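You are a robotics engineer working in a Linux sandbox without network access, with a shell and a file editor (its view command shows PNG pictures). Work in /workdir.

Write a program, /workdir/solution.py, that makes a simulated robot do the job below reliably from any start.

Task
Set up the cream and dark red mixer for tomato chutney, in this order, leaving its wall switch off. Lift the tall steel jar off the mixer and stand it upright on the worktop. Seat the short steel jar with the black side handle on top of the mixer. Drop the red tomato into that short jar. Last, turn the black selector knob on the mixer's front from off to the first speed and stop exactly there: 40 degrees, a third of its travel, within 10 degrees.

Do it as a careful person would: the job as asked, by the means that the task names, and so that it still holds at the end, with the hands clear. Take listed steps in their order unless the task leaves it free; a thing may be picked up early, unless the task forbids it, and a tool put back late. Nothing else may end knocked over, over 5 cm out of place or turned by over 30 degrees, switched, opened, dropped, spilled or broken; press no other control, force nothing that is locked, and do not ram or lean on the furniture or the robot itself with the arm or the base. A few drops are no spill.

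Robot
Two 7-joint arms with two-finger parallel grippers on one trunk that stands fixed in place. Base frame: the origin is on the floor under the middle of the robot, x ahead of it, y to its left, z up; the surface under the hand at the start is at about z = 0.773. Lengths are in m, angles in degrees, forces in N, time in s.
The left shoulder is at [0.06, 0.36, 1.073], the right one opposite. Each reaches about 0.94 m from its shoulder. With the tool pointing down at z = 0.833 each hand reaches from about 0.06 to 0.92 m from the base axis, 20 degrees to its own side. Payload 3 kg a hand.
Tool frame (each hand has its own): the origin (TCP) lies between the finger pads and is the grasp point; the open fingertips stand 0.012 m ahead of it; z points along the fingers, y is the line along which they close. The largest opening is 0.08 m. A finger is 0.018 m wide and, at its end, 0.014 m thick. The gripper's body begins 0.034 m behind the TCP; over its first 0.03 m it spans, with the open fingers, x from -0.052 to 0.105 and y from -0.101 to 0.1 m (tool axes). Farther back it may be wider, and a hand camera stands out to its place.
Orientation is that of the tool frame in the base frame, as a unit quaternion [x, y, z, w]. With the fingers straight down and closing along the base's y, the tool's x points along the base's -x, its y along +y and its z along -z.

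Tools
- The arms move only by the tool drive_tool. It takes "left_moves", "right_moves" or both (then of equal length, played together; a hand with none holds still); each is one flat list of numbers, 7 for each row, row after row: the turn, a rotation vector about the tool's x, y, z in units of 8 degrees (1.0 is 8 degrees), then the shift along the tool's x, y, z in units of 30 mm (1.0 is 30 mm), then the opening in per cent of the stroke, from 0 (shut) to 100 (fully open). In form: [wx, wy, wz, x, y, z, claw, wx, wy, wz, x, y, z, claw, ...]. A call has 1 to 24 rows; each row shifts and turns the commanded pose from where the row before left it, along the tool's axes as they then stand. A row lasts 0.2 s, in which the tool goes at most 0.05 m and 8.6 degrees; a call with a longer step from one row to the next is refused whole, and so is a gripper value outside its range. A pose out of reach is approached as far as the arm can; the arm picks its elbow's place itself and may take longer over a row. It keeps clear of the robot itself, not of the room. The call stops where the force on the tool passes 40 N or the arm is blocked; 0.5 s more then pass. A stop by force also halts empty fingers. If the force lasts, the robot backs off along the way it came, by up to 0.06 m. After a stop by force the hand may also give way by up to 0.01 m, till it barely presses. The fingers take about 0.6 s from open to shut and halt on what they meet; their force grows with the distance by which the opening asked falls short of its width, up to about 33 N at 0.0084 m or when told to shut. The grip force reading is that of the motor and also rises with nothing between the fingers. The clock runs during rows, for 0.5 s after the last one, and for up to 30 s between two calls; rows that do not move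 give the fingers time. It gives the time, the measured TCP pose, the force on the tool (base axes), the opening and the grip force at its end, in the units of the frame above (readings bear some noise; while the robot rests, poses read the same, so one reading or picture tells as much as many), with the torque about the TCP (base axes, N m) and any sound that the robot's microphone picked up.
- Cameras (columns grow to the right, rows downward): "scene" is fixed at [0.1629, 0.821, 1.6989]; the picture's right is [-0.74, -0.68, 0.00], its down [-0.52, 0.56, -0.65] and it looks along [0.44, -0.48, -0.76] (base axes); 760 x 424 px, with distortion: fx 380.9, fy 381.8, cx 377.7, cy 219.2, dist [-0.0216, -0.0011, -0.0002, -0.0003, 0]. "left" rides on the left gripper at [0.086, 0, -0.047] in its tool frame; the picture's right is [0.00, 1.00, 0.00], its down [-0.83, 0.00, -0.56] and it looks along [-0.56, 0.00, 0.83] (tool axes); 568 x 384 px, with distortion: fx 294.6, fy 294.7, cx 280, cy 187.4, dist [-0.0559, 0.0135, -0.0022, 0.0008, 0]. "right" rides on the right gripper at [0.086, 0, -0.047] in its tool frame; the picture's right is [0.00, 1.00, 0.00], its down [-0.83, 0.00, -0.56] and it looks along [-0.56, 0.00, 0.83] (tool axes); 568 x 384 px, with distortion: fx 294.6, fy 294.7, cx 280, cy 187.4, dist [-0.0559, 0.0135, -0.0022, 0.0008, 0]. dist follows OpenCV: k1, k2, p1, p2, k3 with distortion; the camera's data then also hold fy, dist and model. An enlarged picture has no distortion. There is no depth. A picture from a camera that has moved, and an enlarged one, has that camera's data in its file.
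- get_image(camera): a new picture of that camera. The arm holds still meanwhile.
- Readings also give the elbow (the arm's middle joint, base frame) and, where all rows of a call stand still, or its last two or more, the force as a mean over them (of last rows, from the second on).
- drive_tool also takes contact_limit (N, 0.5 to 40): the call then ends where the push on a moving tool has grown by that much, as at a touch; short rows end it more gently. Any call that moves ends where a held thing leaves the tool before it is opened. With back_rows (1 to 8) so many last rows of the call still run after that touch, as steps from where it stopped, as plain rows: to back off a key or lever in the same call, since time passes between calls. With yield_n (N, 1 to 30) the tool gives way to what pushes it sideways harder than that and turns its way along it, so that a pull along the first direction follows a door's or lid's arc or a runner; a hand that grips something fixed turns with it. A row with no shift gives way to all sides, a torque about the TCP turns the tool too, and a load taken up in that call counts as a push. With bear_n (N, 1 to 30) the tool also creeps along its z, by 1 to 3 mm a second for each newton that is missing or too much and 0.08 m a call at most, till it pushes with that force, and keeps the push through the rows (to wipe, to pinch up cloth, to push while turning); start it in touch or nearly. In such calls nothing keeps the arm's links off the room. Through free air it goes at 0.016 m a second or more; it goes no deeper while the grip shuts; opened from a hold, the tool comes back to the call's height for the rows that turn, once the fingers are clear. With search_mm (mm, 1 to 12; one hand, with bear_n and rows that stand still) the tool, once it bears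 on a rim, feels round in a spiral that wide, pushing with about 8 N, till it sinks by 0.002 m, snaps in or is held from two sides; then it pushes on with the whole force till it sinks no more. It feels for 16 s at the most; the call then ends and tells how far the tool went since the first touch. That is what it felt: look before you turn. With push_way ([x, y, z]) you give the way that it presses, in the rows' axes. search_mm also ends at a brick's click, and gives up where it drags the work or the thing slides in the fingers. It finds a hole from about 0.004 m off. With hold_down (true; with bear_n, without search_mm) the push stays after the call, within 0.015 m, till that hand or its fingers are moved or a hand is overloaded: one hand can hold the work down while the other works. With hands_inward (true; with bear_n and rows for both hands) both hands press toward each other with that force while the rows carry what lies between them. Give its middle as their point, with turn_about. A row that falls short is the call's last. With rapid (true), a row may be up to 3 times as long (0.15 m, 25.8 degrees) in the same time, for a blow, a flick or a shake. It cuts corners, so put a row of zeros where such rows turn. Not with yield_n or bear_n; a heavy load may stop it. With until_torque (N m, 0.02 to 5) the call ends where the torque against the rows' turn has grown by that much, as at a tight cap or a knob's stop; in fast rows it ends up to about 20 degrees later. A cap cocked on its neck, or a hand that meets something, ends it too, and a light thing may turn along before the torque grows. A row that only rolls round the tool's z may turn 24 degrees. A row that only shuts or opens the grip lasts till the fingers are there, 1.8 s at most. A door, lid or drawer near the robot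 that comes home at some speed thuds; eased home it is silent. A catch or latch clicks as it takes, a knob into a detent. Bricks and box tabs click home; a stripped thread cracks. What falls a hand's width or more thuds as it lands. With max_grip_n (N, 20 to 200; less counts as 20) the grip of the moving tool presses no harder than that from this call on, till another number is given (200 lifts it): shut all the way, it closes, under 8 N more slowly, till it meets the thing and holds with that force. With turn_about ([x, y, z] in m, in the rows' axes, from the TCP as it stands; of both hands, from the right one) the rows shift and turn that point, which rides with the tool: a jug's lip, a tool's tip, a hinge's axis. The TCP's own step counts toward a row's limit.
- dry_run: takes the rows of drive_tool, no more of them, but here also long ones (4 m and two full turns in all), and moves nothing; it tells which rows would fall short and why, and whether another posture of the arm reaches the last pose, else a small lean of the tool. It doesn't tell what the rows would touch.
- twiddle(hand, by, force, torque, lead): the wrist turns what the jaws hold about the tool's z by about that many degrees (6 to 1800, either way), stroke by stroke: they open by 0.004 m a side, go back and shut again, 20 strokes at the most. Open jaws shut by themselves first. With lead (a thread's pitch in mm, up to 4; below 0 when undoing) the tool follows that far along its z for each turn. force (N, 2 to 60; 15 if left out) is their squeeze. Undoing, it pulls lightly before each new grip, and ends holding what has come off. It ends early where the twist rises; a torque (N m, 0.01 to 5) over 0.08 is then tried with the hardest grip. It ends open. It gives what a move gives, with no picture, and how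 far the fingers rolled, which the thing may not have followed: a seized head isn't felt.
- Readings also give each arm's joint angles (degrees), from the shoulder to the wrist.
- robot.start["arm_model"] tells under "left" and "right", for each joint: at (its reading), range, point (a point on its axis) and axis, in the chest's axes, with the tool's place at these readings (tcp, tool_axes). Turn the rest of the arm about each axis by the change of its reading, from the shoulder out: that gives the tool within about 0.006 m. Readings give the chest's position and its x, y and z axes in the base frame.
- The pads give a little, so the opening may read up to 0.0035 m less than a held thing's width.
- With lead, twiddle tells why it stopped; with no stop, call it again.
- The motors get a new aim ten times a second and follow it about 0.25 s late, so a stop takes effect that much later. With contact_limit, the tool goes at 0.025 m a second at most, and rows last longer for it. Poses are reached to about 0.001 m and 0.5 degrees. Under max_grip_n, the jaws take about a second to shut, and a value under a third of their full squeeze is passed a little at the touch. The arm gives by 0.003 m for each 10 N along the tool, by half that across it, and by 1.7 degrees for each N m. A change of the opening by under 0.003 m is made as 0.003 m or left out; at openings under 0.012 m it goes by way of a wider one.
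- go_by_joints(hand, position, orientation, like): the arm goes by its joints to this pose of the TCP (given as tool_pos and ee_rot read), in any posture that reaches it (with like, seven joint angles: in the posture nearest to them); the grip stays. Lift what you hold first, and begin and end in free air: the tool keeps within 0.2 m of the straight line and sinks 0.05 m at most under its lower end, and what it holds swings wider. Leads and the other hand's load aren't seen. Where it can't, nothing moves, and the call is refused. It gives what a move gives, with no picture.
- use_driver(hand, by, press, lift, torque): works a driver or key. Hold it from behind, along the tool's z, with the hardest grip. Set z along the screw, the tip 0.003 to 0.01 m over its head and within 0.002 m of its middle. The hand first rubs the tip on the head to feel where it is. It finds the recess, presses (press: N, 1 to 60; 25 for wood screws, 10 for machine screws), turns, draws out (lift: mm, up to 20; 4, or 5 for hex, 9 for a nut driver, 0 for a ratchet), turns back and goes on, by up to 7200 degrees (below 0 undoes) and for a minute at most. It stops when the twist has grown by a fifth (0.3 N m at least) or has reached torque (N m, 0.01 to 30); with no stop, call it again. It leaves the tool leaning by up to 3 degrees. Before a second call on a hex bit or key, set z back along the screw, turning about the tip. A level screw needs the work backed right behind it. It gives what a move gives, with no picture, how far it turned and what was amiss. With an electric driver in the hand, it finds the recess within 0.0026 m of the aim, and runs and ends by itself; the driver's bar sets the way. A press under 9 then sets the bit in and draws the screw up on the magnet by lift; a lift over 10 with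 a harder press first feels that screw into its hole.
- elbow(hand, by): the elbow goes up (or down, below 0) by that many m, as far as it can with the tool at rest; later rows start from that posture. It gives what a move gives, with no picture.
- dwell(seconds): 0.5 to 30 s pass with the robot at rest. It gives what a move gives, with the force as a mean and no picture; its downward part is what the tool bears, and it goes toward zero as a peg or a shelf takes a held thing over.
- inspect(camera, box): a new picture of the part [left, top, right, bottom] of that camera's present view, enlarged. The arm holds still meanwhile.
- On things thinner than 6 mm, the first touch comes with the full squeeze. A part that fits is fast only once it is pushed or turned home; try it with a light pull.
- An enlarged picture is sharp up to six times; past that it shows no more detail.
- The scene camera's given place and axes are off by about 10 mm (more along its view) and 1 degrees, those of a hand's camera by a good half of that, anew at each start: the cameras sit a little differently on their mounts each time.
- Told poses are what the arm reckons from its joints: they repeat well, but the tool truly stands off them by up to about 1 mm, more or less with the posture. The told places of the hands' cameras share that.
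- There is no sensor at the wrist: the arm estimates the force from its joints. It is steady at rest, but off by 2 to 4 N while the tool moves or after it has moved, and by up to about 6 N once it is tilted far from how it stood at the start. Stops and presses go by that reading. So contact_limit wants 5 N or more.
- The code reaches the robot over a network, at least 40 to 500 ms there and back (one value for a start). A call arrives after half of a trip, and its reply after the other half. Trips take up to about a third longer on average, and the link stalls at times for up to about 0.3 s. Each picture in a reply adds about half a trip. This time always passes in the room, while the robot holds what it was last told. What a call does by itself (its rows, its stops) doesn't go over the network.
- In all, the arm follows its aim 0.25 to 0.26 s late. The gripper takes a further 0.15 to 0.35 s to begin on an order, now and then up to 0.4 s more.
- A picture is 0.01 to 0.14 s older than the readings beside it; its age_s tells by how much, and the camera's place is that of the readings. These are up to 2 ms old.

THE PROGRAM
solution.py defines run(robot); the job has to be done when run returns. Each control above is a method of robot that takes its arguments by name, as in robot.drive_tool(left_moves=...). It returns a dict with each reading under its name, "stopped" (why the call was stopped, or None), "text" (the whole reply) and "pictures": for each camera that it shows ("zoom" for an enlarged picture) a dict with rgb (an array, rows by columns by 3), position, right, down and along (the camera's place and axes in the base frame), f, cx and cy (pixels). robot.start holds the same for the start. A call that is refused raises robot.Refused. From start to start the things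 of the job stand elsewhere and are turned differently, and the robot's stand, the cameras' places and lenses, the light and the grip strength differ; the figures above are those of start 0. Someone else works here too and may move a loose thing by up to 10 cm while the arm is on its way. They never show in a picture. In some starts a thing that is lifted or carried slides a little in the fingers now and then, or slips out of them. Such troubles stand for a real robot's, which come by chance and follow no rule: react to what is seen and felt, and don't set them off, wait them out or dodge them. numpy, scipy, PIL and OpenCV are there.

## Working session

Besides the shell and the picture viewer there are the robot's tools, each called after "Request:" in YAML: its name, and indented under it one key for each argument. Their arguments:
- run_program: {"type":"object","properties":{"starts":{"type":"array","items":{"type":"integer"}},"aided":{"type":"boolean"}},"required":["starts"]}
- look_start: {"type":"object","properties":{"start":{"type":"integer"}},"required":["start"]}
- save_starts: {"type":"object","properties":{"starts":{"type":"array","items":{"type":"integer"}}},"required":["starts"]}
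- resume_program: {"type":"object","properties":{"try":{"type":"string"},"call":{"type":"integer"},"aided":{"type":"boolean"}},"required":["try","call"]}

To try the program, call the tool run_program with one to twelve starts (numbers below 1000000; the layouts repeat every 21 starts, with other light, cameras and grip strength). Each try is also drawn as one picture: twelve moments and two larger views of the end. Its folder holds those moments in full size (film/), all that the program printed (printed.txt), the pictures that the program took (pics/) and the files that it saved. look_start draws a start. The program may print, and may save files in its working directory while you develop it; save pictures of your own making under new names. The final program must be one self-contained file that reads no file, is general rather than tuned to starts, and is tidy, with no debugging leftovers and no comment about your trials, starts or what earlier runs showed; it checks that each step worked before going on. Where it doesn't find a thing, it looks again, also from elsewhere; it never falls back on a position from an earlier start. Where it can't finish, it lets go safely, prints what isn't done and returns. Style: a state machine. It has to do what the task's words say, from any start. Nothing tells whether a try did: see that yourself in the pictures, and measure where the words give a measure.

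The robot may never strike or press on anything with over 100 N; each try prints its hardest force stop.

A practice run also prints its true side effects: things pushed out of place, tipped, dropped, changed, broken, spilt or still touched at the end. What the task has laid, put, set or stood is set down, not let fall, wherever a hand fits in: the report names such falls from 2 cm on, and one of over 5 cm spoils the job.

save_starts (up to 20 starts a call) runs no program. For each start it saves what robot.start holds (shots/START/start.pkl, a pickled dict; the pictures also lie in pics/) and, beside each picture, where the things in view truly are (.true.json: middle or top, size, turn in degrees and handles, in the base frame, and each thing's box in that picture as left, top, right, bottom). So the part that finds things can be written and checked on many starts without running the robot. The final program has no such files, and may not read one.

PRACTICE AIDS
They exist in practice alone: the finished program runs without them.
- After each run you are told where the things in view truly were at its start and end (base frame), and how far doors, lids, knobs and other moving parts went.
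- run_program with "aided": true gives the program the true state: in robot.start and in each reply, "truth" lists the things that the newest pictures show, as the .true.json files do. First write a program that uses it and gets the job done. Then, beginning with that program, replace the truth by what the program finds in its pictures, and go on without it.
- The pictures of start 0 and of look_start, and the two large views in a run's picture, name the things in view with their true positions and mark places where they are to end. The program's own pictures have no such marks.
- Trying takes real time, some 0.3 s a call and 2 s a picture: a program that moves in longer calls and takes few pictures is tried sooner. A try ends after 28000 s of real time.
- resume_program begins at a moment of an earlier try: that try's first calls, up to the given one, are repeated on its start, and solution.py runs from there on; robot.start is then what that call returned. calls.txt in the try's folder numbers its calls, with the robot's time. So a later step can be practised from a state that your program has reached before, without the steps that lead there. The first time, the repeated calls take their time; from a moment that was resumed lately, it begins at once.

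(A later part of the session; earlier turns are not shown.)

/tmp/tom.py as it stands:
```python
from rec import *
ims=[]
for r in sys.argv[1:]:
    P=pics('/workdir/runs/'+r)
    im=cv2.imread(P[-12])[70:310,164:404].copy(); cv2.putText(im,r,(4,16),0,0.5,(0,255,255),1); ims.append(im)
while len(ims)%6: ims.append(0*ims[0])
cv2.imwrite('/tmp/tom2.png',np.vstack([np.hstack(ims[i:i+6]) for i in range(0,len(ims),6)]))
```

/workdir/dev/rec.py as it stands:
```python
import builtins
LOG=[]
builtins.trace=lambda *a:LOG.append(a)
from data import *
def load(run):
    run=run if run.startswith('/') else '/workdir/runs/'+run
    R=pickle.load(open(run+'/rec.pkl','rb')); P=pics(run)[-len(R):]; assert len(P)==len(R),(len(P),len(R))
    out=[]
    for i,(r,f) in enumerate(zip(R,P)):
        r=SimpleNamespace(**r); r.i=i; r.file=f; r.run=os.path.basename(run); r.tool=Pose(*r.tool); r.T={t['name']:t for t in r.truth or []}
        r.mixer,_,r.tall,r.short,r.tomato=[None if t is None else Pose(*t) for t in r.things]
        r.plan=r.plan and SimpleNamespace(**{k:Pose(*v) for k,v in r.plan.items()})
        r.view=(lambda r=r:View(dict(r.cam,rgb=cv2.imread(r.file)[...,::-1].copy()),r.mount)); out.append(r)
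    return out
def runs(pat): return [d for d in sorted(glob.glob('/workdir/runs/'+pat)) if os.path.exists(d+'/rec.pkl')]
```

Request:
run_program:
  starts: [525,526,527,528,529,530,531,532,533,534,535]

```text
start 525: the program ran to its end; ended at 388 s after 181 calls; force stops 0; side effects: none; picture: runs/125_start525/film.png
truly, at the start (base frame, m): tall mixer jar middle [0.861, -0.07, 1.018], turned 7.0 degrees; main worktop top [0.545, 0.698, 0.773], turned 7.0 degrees; small mixer jar middle [0.64, -0.106, 0.826], turned 91.0 degrees; mixer jar seat top [0.837, -0.073, 0.933], turned 7.0 degrees; ripe tomato middle [0.448, 0.106, 0.791], turned -83.0 degrees; mixer speed knob middle [0.726, -0.086, 0.841], turned to 0.0 degrees (shut 0.0, open 120.0); tall mixer jar lid middle [0.837, -0.073, 1.125], turned 7.0 degrees; puri press lid middle [0.6, 0.375, 0.897], turned to 110.0 degrees (shut 0.0, open 110.0); pressure cooker lid middle [0.622, -0.447, 1.069], turned 157.0 degrees; kadhi ladle middle [0.908, 0.379, 1.248], turned -83.0 degrees; pressure cooker middle [0.633, -0.452, 0.97], turned 157.0 degrees; brass pestle middle [0.692, 0.212, 0.861], turned 7.0 degrees; brass mortar middle [0.58, 0.229, 0.816], turned 7.0 degrees; flour sieve middle [0.893, 0.495, 1.303], turned -83.0 degrees
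truly, at the end (base frame, m): tall mixer jar middle [0.357, 0.202, 0.858], turned 35.0 degrees; main worktop top [0.545, 0.698, 0.773], turned 7.0 degrees; small mixer jar middle [0.82, -0.057, 0.986], turned 134.0 degrees; ripe tomato middle [0.849, -0.057, 0.988], turned -57.0 degrees; mixer speed knob middle [0.726, -0.086, 0.841], turned to 40.5 degrees (shut 0.0, open 120.0); mixer grinder middle [0.837, -0.073, 0.864], turned -83.0 degrees; peppercorn cup middle [0.767, 0.1, 0.811], turned 12.0 degrees; mixer grinder plug middle [1.01, -0.193, 0.948], turned -83.0 degrees; pressure cooker lid middle [0.622, -0.447, 1.069], turned 157.0 degrees; brass pestle middle [0.692, 0.212, 0.861], turned 7.0 degrees; mixer wall switch middle [1.013, -0.273, 0.952], turned to -11.0 degrees (shut -11.0, open 11.0); pressure cooker middle [0.633, -0.452, 0.97], turned 157.0 degrees; mixer grinder cord middle [0.986, -0.152, 0.809]; brass mortar middle [0.58, 0.229, 0.816], turned 7.0 degrees
truly, parts that move: mixer speed knob turns from 0 (shut) to 120 (open) degrees: 0 at the start, 0 to 40.5 on the way, 40.5 at the end; puri press lid turns from 0 (shut) to 110 (open) degrees: 110 at the start, 110 to 110 on the way, 110 at the end; mixer wall switch turns from -11 (shut) to 11 (open) degrees: -11 at the start, -11 to -11 on the way, -11 at the end; coconut scraper crank turns from 0 (shut) to 360 (open) degrees: -0.4 at the start, -0.4 to -0.4 on the way, -0.4 at the end; mixer coupler turns from 0 (shut) to 360 (open) degrees: 0 at the start, 0 to 0 on the way, 0 at the end; top ladle drawer slides from 0 (shut) to 430 (open) mm: 31.4 at the start, 31.4 to 31.4 on the way, 31.4 at the end
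Setback in take_short_jar: the short jar is no longer where it was

start 526: the program ran to its end; ended at 413 s after 188 calls; force stops 0; side effects: none; picture: runs/125_start526/film.png
truly, at the start (base frame, m): tall mixer jar middle [0.841, -0.076, 1.015], turned -3.0 degrees; main worktop top [0.662, 0.735, 0.77], turned -3.0 degrees; small mixer jar middle [0.481, 0.034, 0.822], turned 24.0 degrees; mixer jar seat top [0.817, -0.075, 0.929], turned -3.0 degrees; ripe tomato middle [0.407, -0.1, 0.788], turned 14.0 degrees; mixer speed knob middle [0.705, -0.069, 0.837], turned to 0.0 degrees (shut 0.0, open 120.0); puri press lid middle [0.661, 0.407, 0.893], turned to 110.0 degrees (shut 0.0, open 110.0); kadhi ladle middle [0.965, 0.357, 1.244], turned -93.0 degrees; brass pestle middle [0.724, 0.231, 0.857], turned -3.0 degrees; brass mortar middle [0.616, 0.267, 0.812], turned -3.0 degrees; tall mixer jar lid middle [0.817, -0.075, 1.121], turned -3.0 degrees; pressure cooker lid middle [0.541, -0.406, 1.065], turned 147.0 degrees; peeled chikoo middle [0.743, 0.366, 0.793], turned -6.0 degrees; flour sieve middle [0.97, 0.474, 1.299], turned -93.0 degrees; coconut scraper crank middle [0.924, 0.299, 0.909], turned to -0.4 degrees (shut 0.0, open 360.0); small steel bowl middle [0.752, 0.371, 0.785], turned 84.0 degrees
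truly, at the end (base frame, m): tall mixer jar middle [0.412, 0.282, 0.855], turned 38.0 degrees; main worktop top [0.662, 0.735, 0.77], turned -3.0 degrees; small mixer jar middle [0.831, -0.056, 0.982], turned 53.0 degrees; mixer jar seat top [0.817, -0.075, 0.929], turned -3.0 degrees; mixer speed knob middle [0.705, -0.069, 0.837], turned to 40.0 degrees (shut 0.0, open 120.0); mixer grinder middle [0.817, -0.075, 0.86], turned -93.0 degrees; peppercorn cup middle [0.778, 0.108, 0.807], turned 2.0 degrees; mixer grinder plug middle [0.967, -0.224, 0.944], turned -93.0 degrees; pressure cooker lid middle [0.541, -0.406, 1.065], turned 147.0 degrees; brass pestle middle [0.724, 0.231, 0.857], turned -3.0 degrees; mixer wall switch middle [0.956, -0.303, 0.949], turned to -11.0 degrees (shut -11.0, open 11.0); pressure cooker middle [0.551, -0.413, 0.967], turned 147.0 degrees; mixer grinder cord middle [0.951, -0.179, 0.805]; brass mortar middle [0.616, 0.267, 0.812], turned -3.0 degrees
truly, parts that move: mixer speed knob turns from 0 (shut) to 120 (open) degrees: 0 at the start, 0 to 40 on the way, 40 at the end; puri press lid turns from 0 (shut) to 110 (open) degrees: 110 at the start, 110 to 110 on the way, 110 at the end; coconut scraper crank turns from 0 (shut) to 360 (open) degrees: -0.4 at the start, -0.4 to -0.4 on the way, -0.4 at the end; mixer wall switch turns from -11 (shut) to 11 (open) degrees: -11 at the start, -11 to -11 on the way, -11 at the end; mixer coupler turns from 0 (shut) to 360 (open) degrees: -0 at the start, -0 to -0 on the way, -0 at the end; top ladle drawer slides from 0 (shut) to 430 (open) mm: 0 at the start, 0 to 0 on the way, 0 at the end; middle ladle drawer slides from 0 (shut) to 430 (open) mm: 48 at the start, 48 to 48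 on the way, 48 at the end; large burner knob turns from 0 (shut) to 160 (open) degrees: 0 at the start, 0 to 0 on the way, 0 at the end
Setback in take_tomato: a move was stopped

start 527: the program ran to its end; ended at 318 s after 155 calls; force stops 0; side effects: none; picture: runs/125_start527/film.png
truly, at the start (base frame, m): tall mixer jar middle [0.797, -0.192, 1.029], turned -4.0 degrees; main worktop top [0.635, 0.623, 0.784], turned -4.0 degrees; small mixer jar middle [0.416, 0.118, 0.837], turned -129.0 degrees; ripe tomato middle [0.482, -0.121, 0.802], turned -58.0 degrees; mixer speed knob middle [0.661, -0.181, 0.852], turned to 0.0 degrees (shut 0.0, open 120.0); tall mixer jar lid middle [0.772, -0.19, 1.136], turned -4.0 degrees; puri press lid middle [0.627, 0.296, 0.908], turned to 110.0 degrees (shut 0.0, open 110.0); pressure cooker lid middle [0.489, -0.515, 1.08], turned 146.0 degrees; kadhi ladle middle [0.929, 0.239, 1.259], turned -94.0 degrees; pressure cooker middle [0.499, -0.522, 0.981], turned 146.0 degrees; flour sieve middle [0.937, 0.356, 1.314], turned -94.0 degrees; brass pestle middle [0.686, 0.118, 0.872], turned -4.0 degrees; brass mortar middle [0.579, 0.156, 0.827], turned -4.0 degrees; mixer grinder middle [0.772, -0.19, 0.875], turned -94.0 degrees; bhaji masher middle [0.945, 0.473, 1.267], turned -94.0 degrees; peeled chikoo middle [0.708, 0.252, 0.807], turned -7.0 degrees
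truly, at the end (base frame, m): tall mixer jar middle [0.426, -0.289, 0.869], turned -21.0 degrees; main worktop top [0.635, 0.623, 0.784], turned -4.0 degrees; small mixer jar middle [0.758, -0.208, 0.997], turned -128.0 degrees; ripe tomato middle [0.784, -0.203, 0.997], turned -109.0 degrees; mixer speed knob middle [0.661, -0.181, 0.852], turned to 40.3 degrees (shut 0.0, open 120.0); mixer grinder middle [0.772, -0.19, 0.875], turned -94.0 degrees; peppercorn cup middle [0.737, -0.007, 0.822], turned 1.0 degrees; mixer grinder plug middle [0.919, -0.342, 0.959], turned -94.0 degrees; brass pestle middle [0.686, 0.118, 0.872], turned -4.0 degrees; pressure cooker lid middle [0.489, -0.515, 1.08], turned 146.0 degrees; mixer wall switch middle [0.907, -0.421, 0.963], turned to -11.0 degrees (shut -11.0, open 11.0); pressure cooker middle [0.499, -0.522, 0.981], turned 146.0 degrees; mixer grinder cord middle [0.904, -0.297, 0.82]; brass mortar middle [0.579, 0.156, 0.827], turned -4.0 degrees
truly, parts that move: mixer speed knob turns from 0 (shut) to 120 (open) degrees: 0 at the start, 0 to 40.3 on the way, 40.3 at the end; puri press lid turns from 0 (shut) to 110 (open) degrees: 110 at the start, 110 to 110 on the way, 110 at the end; mixer wall switch turns from -11 (shut) to 11 (open) degrees: -11 at the start, -11 to -11 on the way, -11 at the end; coconut scraper crank turns from 0 (shut) to 360 (open) degrees: -0.4 at the start, -0.4 to -0.4 on the way, -0.4 at the end; large burner knob turns from 0 (shut) to 160 (open) degrees: 0 at the start, 0 to 0 on the way, 0 at the end; top ladle drawer slides from 0 (shut) to 430 (open) mm: 0 at the start, 0 to 0 on the way, 0 at the end; mixer coupler turns from 0 (shut) to 360 (open) degrees: 0 at the start,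 0 to 0 on the way, 0 at the end; middle ladle drawer slides from 0 (shut) to 430 (open) mm: 0 at the start, 0 to 0 on the way, 0 at the end

start 528: the program ran to its end; ended at 332 s after 156 calls; force stops 0; side effects: none; picture: runs/125_start528/film.png
truly, at the start (base frame, m): tall mixer jar middle [0.859, -0.198, 1.024], turned -2.0 degrees; main worktop top [0.656, 0.607, 0.779], turned -2.0 degrees; small mixer jar middle [0.478, -0.027, 0.832], turned 152.0 degrees; mixer jar seat top [0.835, -0.198, 0.939], turned -2.0 degrees; ripe tomato middle [0.369, -0.272, 0.797], turned 106.0 degrees; mixer speed knob middle [0.723, -0.195, 0.847], turned to 0.0 degrees (shut 0.0, open 120.0); pressure cooker lid middle [0.569, -0.537, 1.075], turned 148.0 degrees; tall mixer jar lid middle [0.835, -0.198, 1.131], turned -2.0 degrees; pressure cooker middle [0.579, -0.543, 0.976], turned 148.0 degrees; puri press lid middle [0.665, 0.28, 0.903], turned to 110.0 degrees (shut 0.0, open 110.0); kadhi ladle middle [0.97, 0.239, 1.254], turned -92.0 degrees; flour sieve middle [0.972, 0.356, 1.309], turned -92.0 degrees; brass pestle middle [0.733, 0.105, 0.867], turned -2.0 degrees; brass mortar middle [0.624, 0.138, 0.822], turned -2.0 degrees; bhaji masher middle [0.973, 0.473, 1.262], turned -92.0 degrees
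truly, at the end (base frame, m): tall mixer jar middle [0.401, 0.125, 0.864], turned 28.0 degrees; main worktop top [0.656, 0.607, 0.779], turned -2.0 degrees; small mixer jar middle [0.816, -0.183, 0.992], turned 136.0 degrees; mixer jar seat top [0.835, -0.198, 0.939], turned -2.0 degrees; mixer speed knob middle [0.723, -0.195, 0.847], turned to 40.4 degrees (shut 0.0, open 120.0); mixer grinder middle [0.835, -0.198, 0.87], turned -92.0 degrees; peppercorn cup middle [0.79, -0.016, 0.817], turned 4.0 degrees; mixer grinder plug middle [0.989, -0.342, 0.954], turned -92.0 degrees; pressure cooker lid middle [0.569, -0.537, 1.075], turned 148.0 degrees; brass pestle middle [0.733, 0.105, 0.867], turned -2.0 degrees; mixer wall switch middle [0.981, -0.422, 0.959], turned to -11.0 degrees (shut -11.0, open 11.0); pressure cooker middle [0.579, -0.543, 0.976], turned 148.0 degrees; mixer grinder cord middle [0.971, -0.298, 0.815]; brass mortar middle [0.624, 0.138, 0.822], turned -2.0 degrees
truly, parts that move: mixer speed knob turns from 0 (shut) to 120 (open) degrees: 0 at the start, 0 to 40.4 on the way, 40.4 at the end; puri press lid turns from 0 (shut) to 110 (open) degrees: 110 at the start, 110 to 110 on the way, 110 at the end; mixer wall switch turns from -11 (shut) to 11 (open) degrees: -11 at the start, -11 to -11 on the way, -11 at the end; coconut scraper crank turns from 0 (shut) to 360 (open) degrees: -0.4 at the start, -0.4 to -0.4 on the way, -0.4 at the end; mixer coupler turns from 0 (shut) to 360 (open) degrees: -0 at the start, -0 to -0 on the way, -0 at the end; middle ladle drawer slides from 0 (shut) to 430 (open) mm: 71.8 at the start, 71.8 to 71.8 on the way, 71.8 at the end

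start 529: the program ran to its end; ended at 337 s after 156 calls; force stops 0; side effects: none; picture: runs/125_start529/film.png
truly, at the start (base frame, m): tall mixer jar middle [0.91, -0.352, 1.018], turned 0.0 degrees; main worktop top [0.683, 0.447, 0.773], turned 0.0 degrees; small mixer jar middle [0.472, -0.108, 0.826], turned 104.0 degrees; mixer jar seat top [0.885, -0.352, 0.933], turned 0.0 degrees; ripe tomato middle [0.464, -0.418, 0.791], turned -169.0 degrees; mixer speed knob middle [0.774, -0.353, 0.841], turned to 0.0 degrees (shut 0.0, open 120.0); tall mixer jar lid middle [0.885, -0.352, 1.125], turned 0.0 degrees; puri press lid middle [0.701, 0.12, 0.897], turned to 110.0 degrees (shut 0.0, open 110.0); pressure cooker lid middle [0.63, -0.7, 1.069], turned 150.0 degrees
truly, at the end (base frame, m): tall mixer jar middle [0.665, -0.198, 0.858], turned -15.0 degrees; main worktop top [0.683, 0.447, 0.773], turned 0.0 degrees; small mixer jar middle [0.872, -0.333, 0.986], turned 126.0 degrees; mixer jar seat top [0.885, -0.353, 0.933], turned 0.0 degrees; ripe tomato middle [0.888, -0.349, 0.992], turned 174.0 degrees; mixer speed knob middle [0.774, -0.353, 0.841], turned to 40.2 degrees (shut 0.0, open 120.0); tall mixer jar lid middle [0.641, -0.192, 0.965], turned -15.0 degrees; mixer grinder middle [0.885, -0.353, 0.864], turned -90.0 degrees; mixer grinder plug middle [1.044, -0.492, 0.948], turned -90.0 degrees; pressure cooker lid middle [0.63, -0.7, 1.069], turned 150.0 degrees; peppercorn cup middle [0.836, -0.173, 0.811], turned 6.0 degrees; pressure cooker middle [0.64, -0.706, 0.97], turned 150.0 degrees; mixer wall switch middle [1.038, -0.572, 0.953], turned to -11.0 degrees (shut -11.0, open 11.0); mixer grinder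 cord middle [1.025, -0.448, 0.809]; brass pestle middle [0.774, -0.053, 0.861], turned 0.0 degrees
truly, parts that move: mixer speed knob turns from 0 (shut) to 120 (open) degrees: 0 at the start, 0 to 40.2 on the way, 40.2 at the end; puri press lid turns from 0 (shut) to 110 (open) degrees: 110 at the start, 110 to 110 on the way, 110 at the end; mixer wall switch turns from -11 (shut) to 11 (open) degrees: -11 at the start, -11 to -11 on the way, -11 at the end; coconut scraper crank turns from 0 (shut) to 360 (open) degrees: -0.4 at the start, -0.4 to -0.4 on the way, -0.4 at the end; mixer coupler turns from 0 (shut) to 360 (open) degrees: -0 at the start, -0 to -0 on the way, -0 at the end; top ladle drawer slides from 0 (shut) to 430 (open) mm: 51 at the start, 51 to 51 on the way, 51 at the end; middle ladle drawer slides from 0 (shut) to 430 (open) mm: 75.9 at the start, 75.9 to 75.9 on the way, 75.9 at the end

start 530: the program ran to its end; ended at 381 s after 156 calls; force stops 0; side effects: none; picture: runs/125_start530/film.png
truly, at the start (base frame, m): tall mixer jar middle [0.846, -0.383, 1.014], turned -5.0 degrees; main worktop top [0.686, 0.432, 0.769], turned -5.0 degrees; small mixer jar middle [0.549, -0.261, 0.822], turned 53.0 degrees; mixer jar seat top [0.822, -0.381, 0.929], turned -5.0 degrees; ripe tomato middle [0.368, -0.182, 0.787], turned 158.0 degrees; mixer speed knob middle [0.711, -0.372, 0.837], turned to 0.0 degrees (shut 0.0, open 120.0); puri press lid middle [0.677, 0.105, 0.893], turned to 110.0 degrees (shut 0.0, open 110.0); brass mortar middle [0.629, -0.035, 0.812], turned -5.0 degrees; small mixer jar lid middle [0.463, 0.149, 0.79], turned -5.0 degrees; brass pestle middle [0.736, -0.073, 0.856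], turned -5.0 degrees; pressure cooker lid middle [0.539, -0.706, 1.064], turned 145.0 degrees; tall mixer jar lid middle [0.822, -0.381, 1.12], turned -5.0 degrees
truly, at the end (base frame, m): tall mixer jar middle [0.458, -0.034, 0.854], turned 51.0 degrees; main worktop top [0.686, 0.432, 0.769], turned -5.0 degrees; small mixer jar middle [0.817, -0.359, 0.982], turned 102.0 degrees; mixer jar seat top [0.822, -0.381, 0.929], turned -5.0 degrees; ripe tomato middle [0.84, -0.38, 0.982], turned -140.0 degrees; mixer speed knob middle [0.711, -0.372, 0.837], turned to 40.4 degrees (shut 0.0, open 120.0); mixer grinder middle [0.822, -0.381, 0.86], turned -95.0 degrees; mixer grinder plug middle [0.968, -0.533, 0.944], turned -95.0 degrees; peppercorn cup middle [0.787, -0.198, 0.807], turned 1.0 degrees; pressure cooker lid middle [0.539, -0.706, 1.064], turned 145.0 degrees; mixer wall switch middle [0.956, -0.612, 0.948], turned to -11.0 degrees (shut -11.0, open 11.0); pressure cooker middle [0.548, -0.713, 0.966], turned 145.0 degrees; brass pestle middle [0.736, -0.073, 0.856], turned -5.0 degrees; mixer grinder cord middle [0.953, -0.488, 0.805]; tall mixer jar lid middle [0.443, -0.053, 0.96], turned 51.0 degrees
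truly, parts that move: mixer speed knob turns from 0 (shut) to 120 (open) degrees: 0 at the start, 0 to 40.4 on the way, 40.4 at the end; puri press lid turns from 0 (shut) to 110 (open) degrees: 110 at the start, 110 to 110 on the way, 110 at the end; mixer wall switch turns from -11 (shut) to 11 (open) degrees: -11 at the start, -11 to -11 on the way, -11 at the end; coconut scraper crank turns from 0 (shut) to 360 (open) degrees: -0.4 at the start, -0.4 to -0.4 on the way, -0.4 at the end; mixer coupler turns from 0 (shut) to 360 (open) degrees: -0 at the start, -0 to -0 on the way, -0 at the end; top ladle drawer slides from 0 (shut) to 430 (open) mm: 0 at the start, 0 to 0 on the way, 0 at the end; middle ladle drawer slides from 0 (shut) to 430 (open) mm: 73.1 at the start, 73.1 to 73.1 on the way, 73.1 at the end

start 531: the program ran to its end; ended at 403 s after 180 calls; force stops 0; side effects: none; picture: runs/125_start531/film.png
truly, at the start (base frame, m): tall mixer jar middle [0.86, -0.05, 1.026], turned 4.0 degrees; main worktop top [0.577, 0.732, 0.781], turned 4.0 degrees; small mixer jar middle [0.55, -0.13, 0.833], turned 154.0 degrees; ripe tomato middle [0.342, 0.166, 0.799], turned 113.0 degrees; mixer speed knob middle [0.725, -0.06, 0.849], turned to 0.0 degrees (shut 0.0, open 120.0); tall mixer jar lid middle [0.836, -0.051, 1.132], turned 4.0 degrees; pressure cooker lid middle [0.606, -0.416, 1.076], turned 154.0 degrees; pressure cooker middle [0.616, -0.421, 0.978], turned 154.0 degrees; puri press lid middle [0.619, 0.406, 0.904], turned to 110.0 degrees (shut 0.0, open 110.0); brass mortar middle [0.592, 0.261, 0.824], turned 4.0 degrees; brass pestle middle [0.704, 0.24, 0.868], turned 4.0 degrees
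truly, at the end (base frame, m): tall mixer jar middle [0.505, 0.125, 0.866], turned 2.0 degrees; main worktop top [0.577, 0.732, 0.781], turned 4.0 degrees; small mixer jar middle [0.824, -0.069, 0.993], turned -122.0 degrees; mixer speed knob middle [0.725, -0.06, 0.849], turned to 40.6 degrees (shut 0.0, open 120.0); mixer grinder middle [0.836, -0.051, 0.872], turned -86.0 degrees; tall mixer jar lid middle [0.481, 0.124, 0.972], turned 2.0 degrees; peppercorn cup middle [0.774, 0.125, 0.818], turned 10.0 degrees; mixer grinder plug middle [1.004, -0.179, 0.956], turned -86.0 degrees; pressure cooker lid middle [0.606, -0.416, 1.076], turned 154.0 degrees; mixer wall switch middle [1.004, -0.26, 0.96], turned to -11.0 degrees (shut -11.0, open 11.0); brass pestle middle [0.704, 0.24, 0.868], turned 4.0 degrees; pressure cooker middle [0.616, -0.421, 0.978], turned 154.0 degrees; mixer grinder cord middle [0.982, -0.137, 0.817]; brass mortar middle [0.592, 0.261, 0.824], turned 4.0 degrees
truly, parts that move: mixer speed knob turns from 0 (shut) to 120 (open) degrees: 0 at the start, 0 to 40.6 on the way, 40.6 at the end; puri press lid turns from 0 (shut) to 110 (open) degrees: 110 at the start, 110 to 110 on the way, 110 at the end; mixer wall switch turns from -11 (shut) to 11 (open) degrees: -11 at the start, -11 to -11 on the way, -11 at the end; coconut scraper crank turns from 0 (shut) to 360 (open) degrees: -0.4 at the start, -0.4 to -0.4 on the way, -0.4 at the end; top ladle drawer slides from 0 (shut) to 430 (open) mm: 0 at the start, 0 to 0 on the way, 0 at the end; mixer coupler turns from 0 (shut) to 360 (open) degrees: -0 at the start, -0 to -0 on the way, -0 at the end
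Setback in take_tall_jar: a move was stopped

start 532: the program ran to its end; ended at 367 s after 155 calls; force stops 0; side effects: none; picture: runs/125_start532/film.png
truly, at the start (base frame, m): tall mixer jar middle [0.928, -0.368, 1.018], turned -5.0 degrees; main worktop top [0.772, 0.448, 0.773], turned -5.0 degrees; small mixer jar middle [0.52, -0.356, 0.825], turned -159.0 degrees; mixer jar seat top [0.903, -0.366, 0.933], turned -5.0 degrees; ripe tomato middle [0.478, -0.119, 0.791], turned -144.0 degrees; mixer speed knob middle [0.792, -0.357, 0.841], turned to 0.0 degrees (shut 0.0, open 120.0); puri press lid middle [0.761, 0.12, 0.896], turned to 110.0 degrees (shut 0.0, open 110.0); pressure cooker lid middle [0.618, -0.69, 1.068], turned 145.0 degrees
truly, at the end (base frame, m): tall mixer jar middle [0.718, -0.194, 0.858], turned -19.0 degrees; main worktop top [0.772, 0.448, 0.773], turned -5.0 degrees; small mixer jar middle [0.892, -0.383, 0.985], turned -130.0 degrees; mixer jar seat top [0.903, -0.366, 0.933], turned -5.0 degrees; ripe tomato middle [0.926, -0.37, 0.988], turned -101.0 degrees; mixer speed knob middle [0.792, -0.357, 0.841], turned to 39.6 degrees (shut 0.0, open 120.0); tall mixer jar lid middle [0.695, -0.186, 0.964], turned -19.0 degrees; mixer grinder middle [0.903, -0.366, 0.864], turned -95.0 degrees; mixer grinder plug middle [1.049, -0.519, 0.948], turned -95.0 degrees; pressure cooker lid middle [0.618, -0.69, 1.068], turned 145.0 degrees; peppercorn cup middle [0.87, -0.183, 0.81], turned 1.0 degrees; pressure cooker middle [0.628, -0.697, 0.97], turned 145.0 degrees; mixer wall switch middle [1.036, -0.599, 0.952], turned to -11.0 degrees (shut -11.0, open 11.0); mixer grinder cord middle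 [1.034, -0.474, 0.809]; brass pestle middle [0.819, -0.058, 0.86], turned -5.0 degrees
truly, parts that move: mixer speed knob turns from 0 (shut) to 120 (open) degrees: 0 at the start, 0 to 39.6 on the way, 39.6 at the end; puri press lid turns from 0 (shut) to 110 (open) degrees: 110 at the start, 110 to 110 on the way, 110 at the end; mixer wall switch turns from -11 (shut) to 11 (open) degrees: -11 at the start, -11 to -11 on the way, -11 at the end; coconut scraper crank turns from 0 (shut) to 360 (open) degrees: -0.4 at the start, -0.4 to -0.4 on the way, -0.4 at the end; mixer coupler turns from 0 (shut) to 360 (open) degrees: 0 at the start, 0 to 0 on the way, 0 at the end; top ladle drawer slides from 0 (shut) to 430 (open) mm: 67.2 at the start, 67.2 to 67.2 on the way, 67.2 at the end

start 533: the program ran to its end; ended at 410 s after 156 calls; force stops 0; side effects: none; picture: runs/125_start533/film.png
truly, at the start (base frame, m): tall mixer jar middle [0.816, -0.235, 1.016], turned -3.0 degrees; main worktop top [0.64, 0.577, 0.771], turned -3.0 degrees; small mixer jar middle [0.395, -0.007, 0.823], turned -157.0 degrees; ripe tomato middle [0.27, -0.257, 0.789], turned -155.0 degrees; mixer speed knob middle [0.68, -0.227, 0.839], turned to 0.0 degrees (shut 0.0, open 120.0); tall mixer jar lid middle [0.792, -0.234, 1.122], turned -3.0 degrees; pressure cooker lid middle [0.515, -0.564, 1.066], turned 147.0 degrees; puri press lid middle [0.638, 0.249, 0.895], turned to 110.0 degrees (shut 0.0, open 110.0); kadhi ladle middle [0.941, 0.198, 1.245], turned -93.0 degrees; pressure cooker middle [0.525, -0.571, 0.968], turned 147.0 degrees; mixer grinder middle [0.792, -0.234, 0.862], turned -93.0 degrees; brass pestle middle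 [0.7, 0.072, 0.858], turned -3.0 degrees; flour sieve middle [0.947, 0.315, 1.301], turned -93.0 degrees; brass mortar middle [0.592, 0.109, 0.814], turned -3.0 degrees
truly, at the end (base frame, m): tall mixer jar middle [0.328, 0.124, 0.856], turned 34.0 degrees; main worktop top [0.64, 0.577, 0.771], turned -3.0 degrees; small mixer jar middle [0.778, -0.217, 0.983], turned 128.0 degrees; mixer speed knob middle [0.68, -0.227, 0.839], turned to 40.4 degrees (shut 0.0, open 120.0); mixer grinder middle [0.792, -0.234, 0.862], turned -93.0 degrees; peppercorn cup middle [0.753, -0.051, 0.809], turned 2.0 degrees; mixer grinder plug middle [0.941, -0.383, 0.946], turned -93.0 degrees; pressure cooker lid middle [0.515, -0.564, 1.066], turned 147.0 degrees; brass pestle middle [0.7, 0.072, 0.858], turned -3.0 degrees; pressure cooker middle [0.525, -0.571, 0.968], turned 147.0 degrees; mixer wall switch middle [0.93, -0.463, 0.95], turned to -11.0 degrees (shut -11.0, open 11.0); mixer grinder cord middle [0.925, -0.338, 0.807]; brass mortar middle [0.592, 0.109, 0.814], turned -3.0 degrees
truly, parts that move: mixer speed knob turns from 0 (shut) to 120 (open) degrees: 0 at the start, 0 to 40.4 on the way, 40.4 at the end; puri press lid turns from 0 (shut) to 110 (open) degrees: 110 at the start, 110 to 110 on the way, 110 at the end; mixer wall switch turns from -11 (shut) to 11 (open) degrees: -11 at the start, -11 to -11 on the way, -11 at the end; coconut scraper crank turns from 0 (shut) to 360 (open) degrees: -0.4 at the start, -0.4 to -0.4 on the way, -0.4 at the end; mixer coupler turns from 0 (shut) to 360 (open) degrees: 0 at the start, 0 to 0 on the way, 0 at the end; top ladle drawer slides from 0 (shut) to 430 (open) mm: 0 at the start, 0 to 0 on the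 way, 0 at the end; large burner knob turns from 0 (shut) to 160 (open) degrees: 0 at the start, 0 to 0 on the way, 0 at the end; middle ladle drawer slides from 0 (shut) to 430 (open) mm: 81.9 at the start, 81.9 to 81.9 on the way, 81.9 at the end

start 534: the program ran to its end; ended at 391 s after 188 calls; force stops 0; side effects: none; picture: runs/125_start534/film.png
truly, at the start (base frame, m): tall mixer jar middle [0.86, 0.08, 1.029], turned 5.0 degrees; main worktop top [0.563, 0.856, 0.783], turned 5.0 degrees; small mixer jar middle [0.581, 0.221, 0.836], turned 135.0 degrees; mixer jar seat top [0.836, 0.078, 0.943], turned 5.0 degrees; ripe tomato middle [0.398, 0.306, 0.801], turned 40.0 degrees; mixer speed knob middle [0.725, 0.068, 0.851], turned to 0.0 degrees (shut 0.0, open 120.0); puri press lid middle [0.61, 0.532, 0.907], turned to 110.0 degrees (shut 0.0, open 110.0); tall mixer jar lid middle [0.836, 0.078, 1.135], turned 5.0 degrees; brass mortar middle [0.586, 0.386, 0.826], turned 5.0 degrees; small mixer jar lid middle [0.391, 0.539, 0.804], turned 5.0 degrees; pressure cooker lid middle [0.612, -0.291, 1.079], turned 155.0 degrees; brass pestle middle [0.699, 0.366, 0.871], turned 5.0 degrees
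truly, at the end (base frame, m): tall mixer jar middle [0.413, -0.104, 0.869], turned 1.0 degrees; main worktop top [0.563, 0.856, 0.783], turned 5.0 degrees; small mixer jar middle [0.838, 0.1, 0.996], turned 88.0 degrees; mixer speed knob middle [0.725, 0.067, 0.851], turned to 39.9 degrees (shut 0.0, open 120.0); mixer grinder middle [0.836, 0.078, 0.874], turned -85.0 degrees; mixer grinder plug middle [1.006, -0.047, 0.958], turned -85.0 degrees; pressure cooker lid middle [0.612, -0.291, 1.079], turned 155.0 degrees; tall mixer jar lid middle [0.388, -0.104, 0.975], turned 1.0 degrees; peppercorn cup middle [0.77, 0.253, 0.821], turned 11.0 degrees; pressure cooker middle [0.623, -0.296, 0.981], turned 155.0 degrees; mixer wall switch middle [1.007, -0.127, 0.963], turned to -11.0 degrees (shut -11.0, open 11.0); mixer grinder cord middle [0.983, -0.005, 0.819]; brass pestle middle [0.699, 0.366, 0.871], turned 5.0 degrees
truly, parts that move: mixer speed knob turns from 0 (shut) to 120 (open) degrees: 0 at the start, 0 to 39.9 on the way, 39.9 at the end; puri press lid turns from 0 (shut) to 110 (open) degrees: 110 at the start, 110 to 110 on the way, 110 at the end; large burner knob turns from 0 (shut) to 160 (open) degrees: 0 at the start, 0 to 0 on the way, 0 at the end; mixer wall switch turns from -11 (shut) to 11 (open) degrees: -11 at the start, -11 to -11 on the way, -11 at the end; coconut scraper crank turns from 0 (shut) to 360 (open) degrees: -0.4 at the start, -0.4 to -0.4 on the way, -0.4 at the end; mixer coupler turns from 0 (shut) to 360 (open) degrees: 0 at the start, 0 to 0 on the way, 0 at the end
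Setback in take_short_jar: a move was stopped

start 535: the program ran to its end; ended at 529 s after 240 calls; force stops 0; side effects: none; picture: runs/125_start535/film.png
truly, at the start (base frame, m): tall mixer jar middle [0.812, -0.318, 1.013], turned -3.0 degrees; main worktop top [0.635, 0.494, 0.768], turned -3.0 degrees; small mixer jar middle [0.358, -0.208, 0.82], turned -91.0 degrees; mixer jar seat top [0.788, -0.317, 0.928], turned -3.0 degrees; ripe tomato middle [0.492, -0.09, 0.786], turned 86.0 degrees; mixer speed knob middle [0.677, -0.31, 0.836], turned to 0.0 degrees (shut 0.0, open 120.0); pressure cooker lid middle [0.511, -0.648, 1.063], turned 147.0 degrees; puri press lid middle [0.633, 0.166, 0.892], turned to 110.0 degrees (shut 0.0, open 110.0); pressure cooker middle [0.521, -0.654, 0.965], turned 147.0 degrees; tall mixer jar lid middle [0.788, -0.317, 1.119], turned -3.0 degrees; brass mortar middle [0.588, 0.026, 0.811], turned -3.0 degrees; brass pestle middle [0.696, -0.011, 0.855], turned -3.0 degrees; small mixer jar lid middle [0.418, 0.206, 0.789], turned -3.0 degrees; kadhi ladle middle [0.937, 0.115, 1.242], turned -93.0 degrees; peeled chikoo middle [0.715, 0.124, 0.791], turned -6.0 degrees; small steel bowl middle [0.724, 0.129, 0.783], turned 84.0 degrees
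truly, at the end (base frame, m): tall mixer jar middle [0.384, 0.044, 0.853], turned 43.0 degrees; main worktop top [0.635, 0.494, 0.768], turned -3.0 degrees; small mixer jar middle [0.773, -0.335, 0.98], turned -138.0 degrees; mixer jar seat top [0.788, -0.317, 0.928], turned -3.0 degrees; ripe tomato middle [0.801, -0.332, 0.983], turned -172.0 degrees; mixer speed knob middle [0.677, -0.31, 0.836], turned to 40.7 degrees (shut 0.0, open 120.0); mixer grinder middle [0.788, -0.317, 0.859], turned -93.0 degrees; peppercorn cup middle [0.749, -0.134, 0.806], turned 2.0 degrees; mixer grinder plug middle [0.937, -0.466, 0.943], turned -93.0 degrees; brass pestle middle [0.696, -0.011, 0.855], turned -3.0 degrees; pressure cooker lid middle [0.511, -0.648, 1.063], turned 147.0 degrees; mixer wall switch middle [0.927, -0.545, 0.947], turned to -11.0 degrees (shut -11.0, open 11.0); pressure cooker middle [0.521, -0.654, 0.965], turned 147.0 degrees; mixer grinder cord middle [0.921, -0.421, 0.804]; brass mortar middle [0.588, 0.026, 0.811], turned -3.0 degrees
truly, parts that move: mixer speed knob turns from 0 (shut) to 120 (open) degrees: 0 at the start, 0 to 40.7 on the way, 40.7 at the end; puri press lid turns from 0 (shut) to 110 (open) degrees: 110 at the start, 110 to 110 on the way, 110 at the end; mixer wall switch turns from -11 (shut) to 11 (open) degrees: -11 at the start, -11 to -11 on the way, -11 at the end; coconut scraper crank turns from 0 (shut) to 360 (open) degrees: -0.4 at the start, -0.4 to -0.4 on the way, -0.4 at the end; mixer coupler turns from 0 (shut) to 360 (open) degrees: 0 at the start, 0 to 0 on the way, 0 at the end
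Setback in take_tall_jar: a move was stopped
Setback in take_tall_jar: a move was stopped
Setback in take_short_jar: a move was stopped
```

```bash
cd /workdir/dev; PYTHONPATH=.:$PYTHONPATH python /tmp/tom.py $(cd ../runs; ls -d 125_*)
```

```text
(no output)
```

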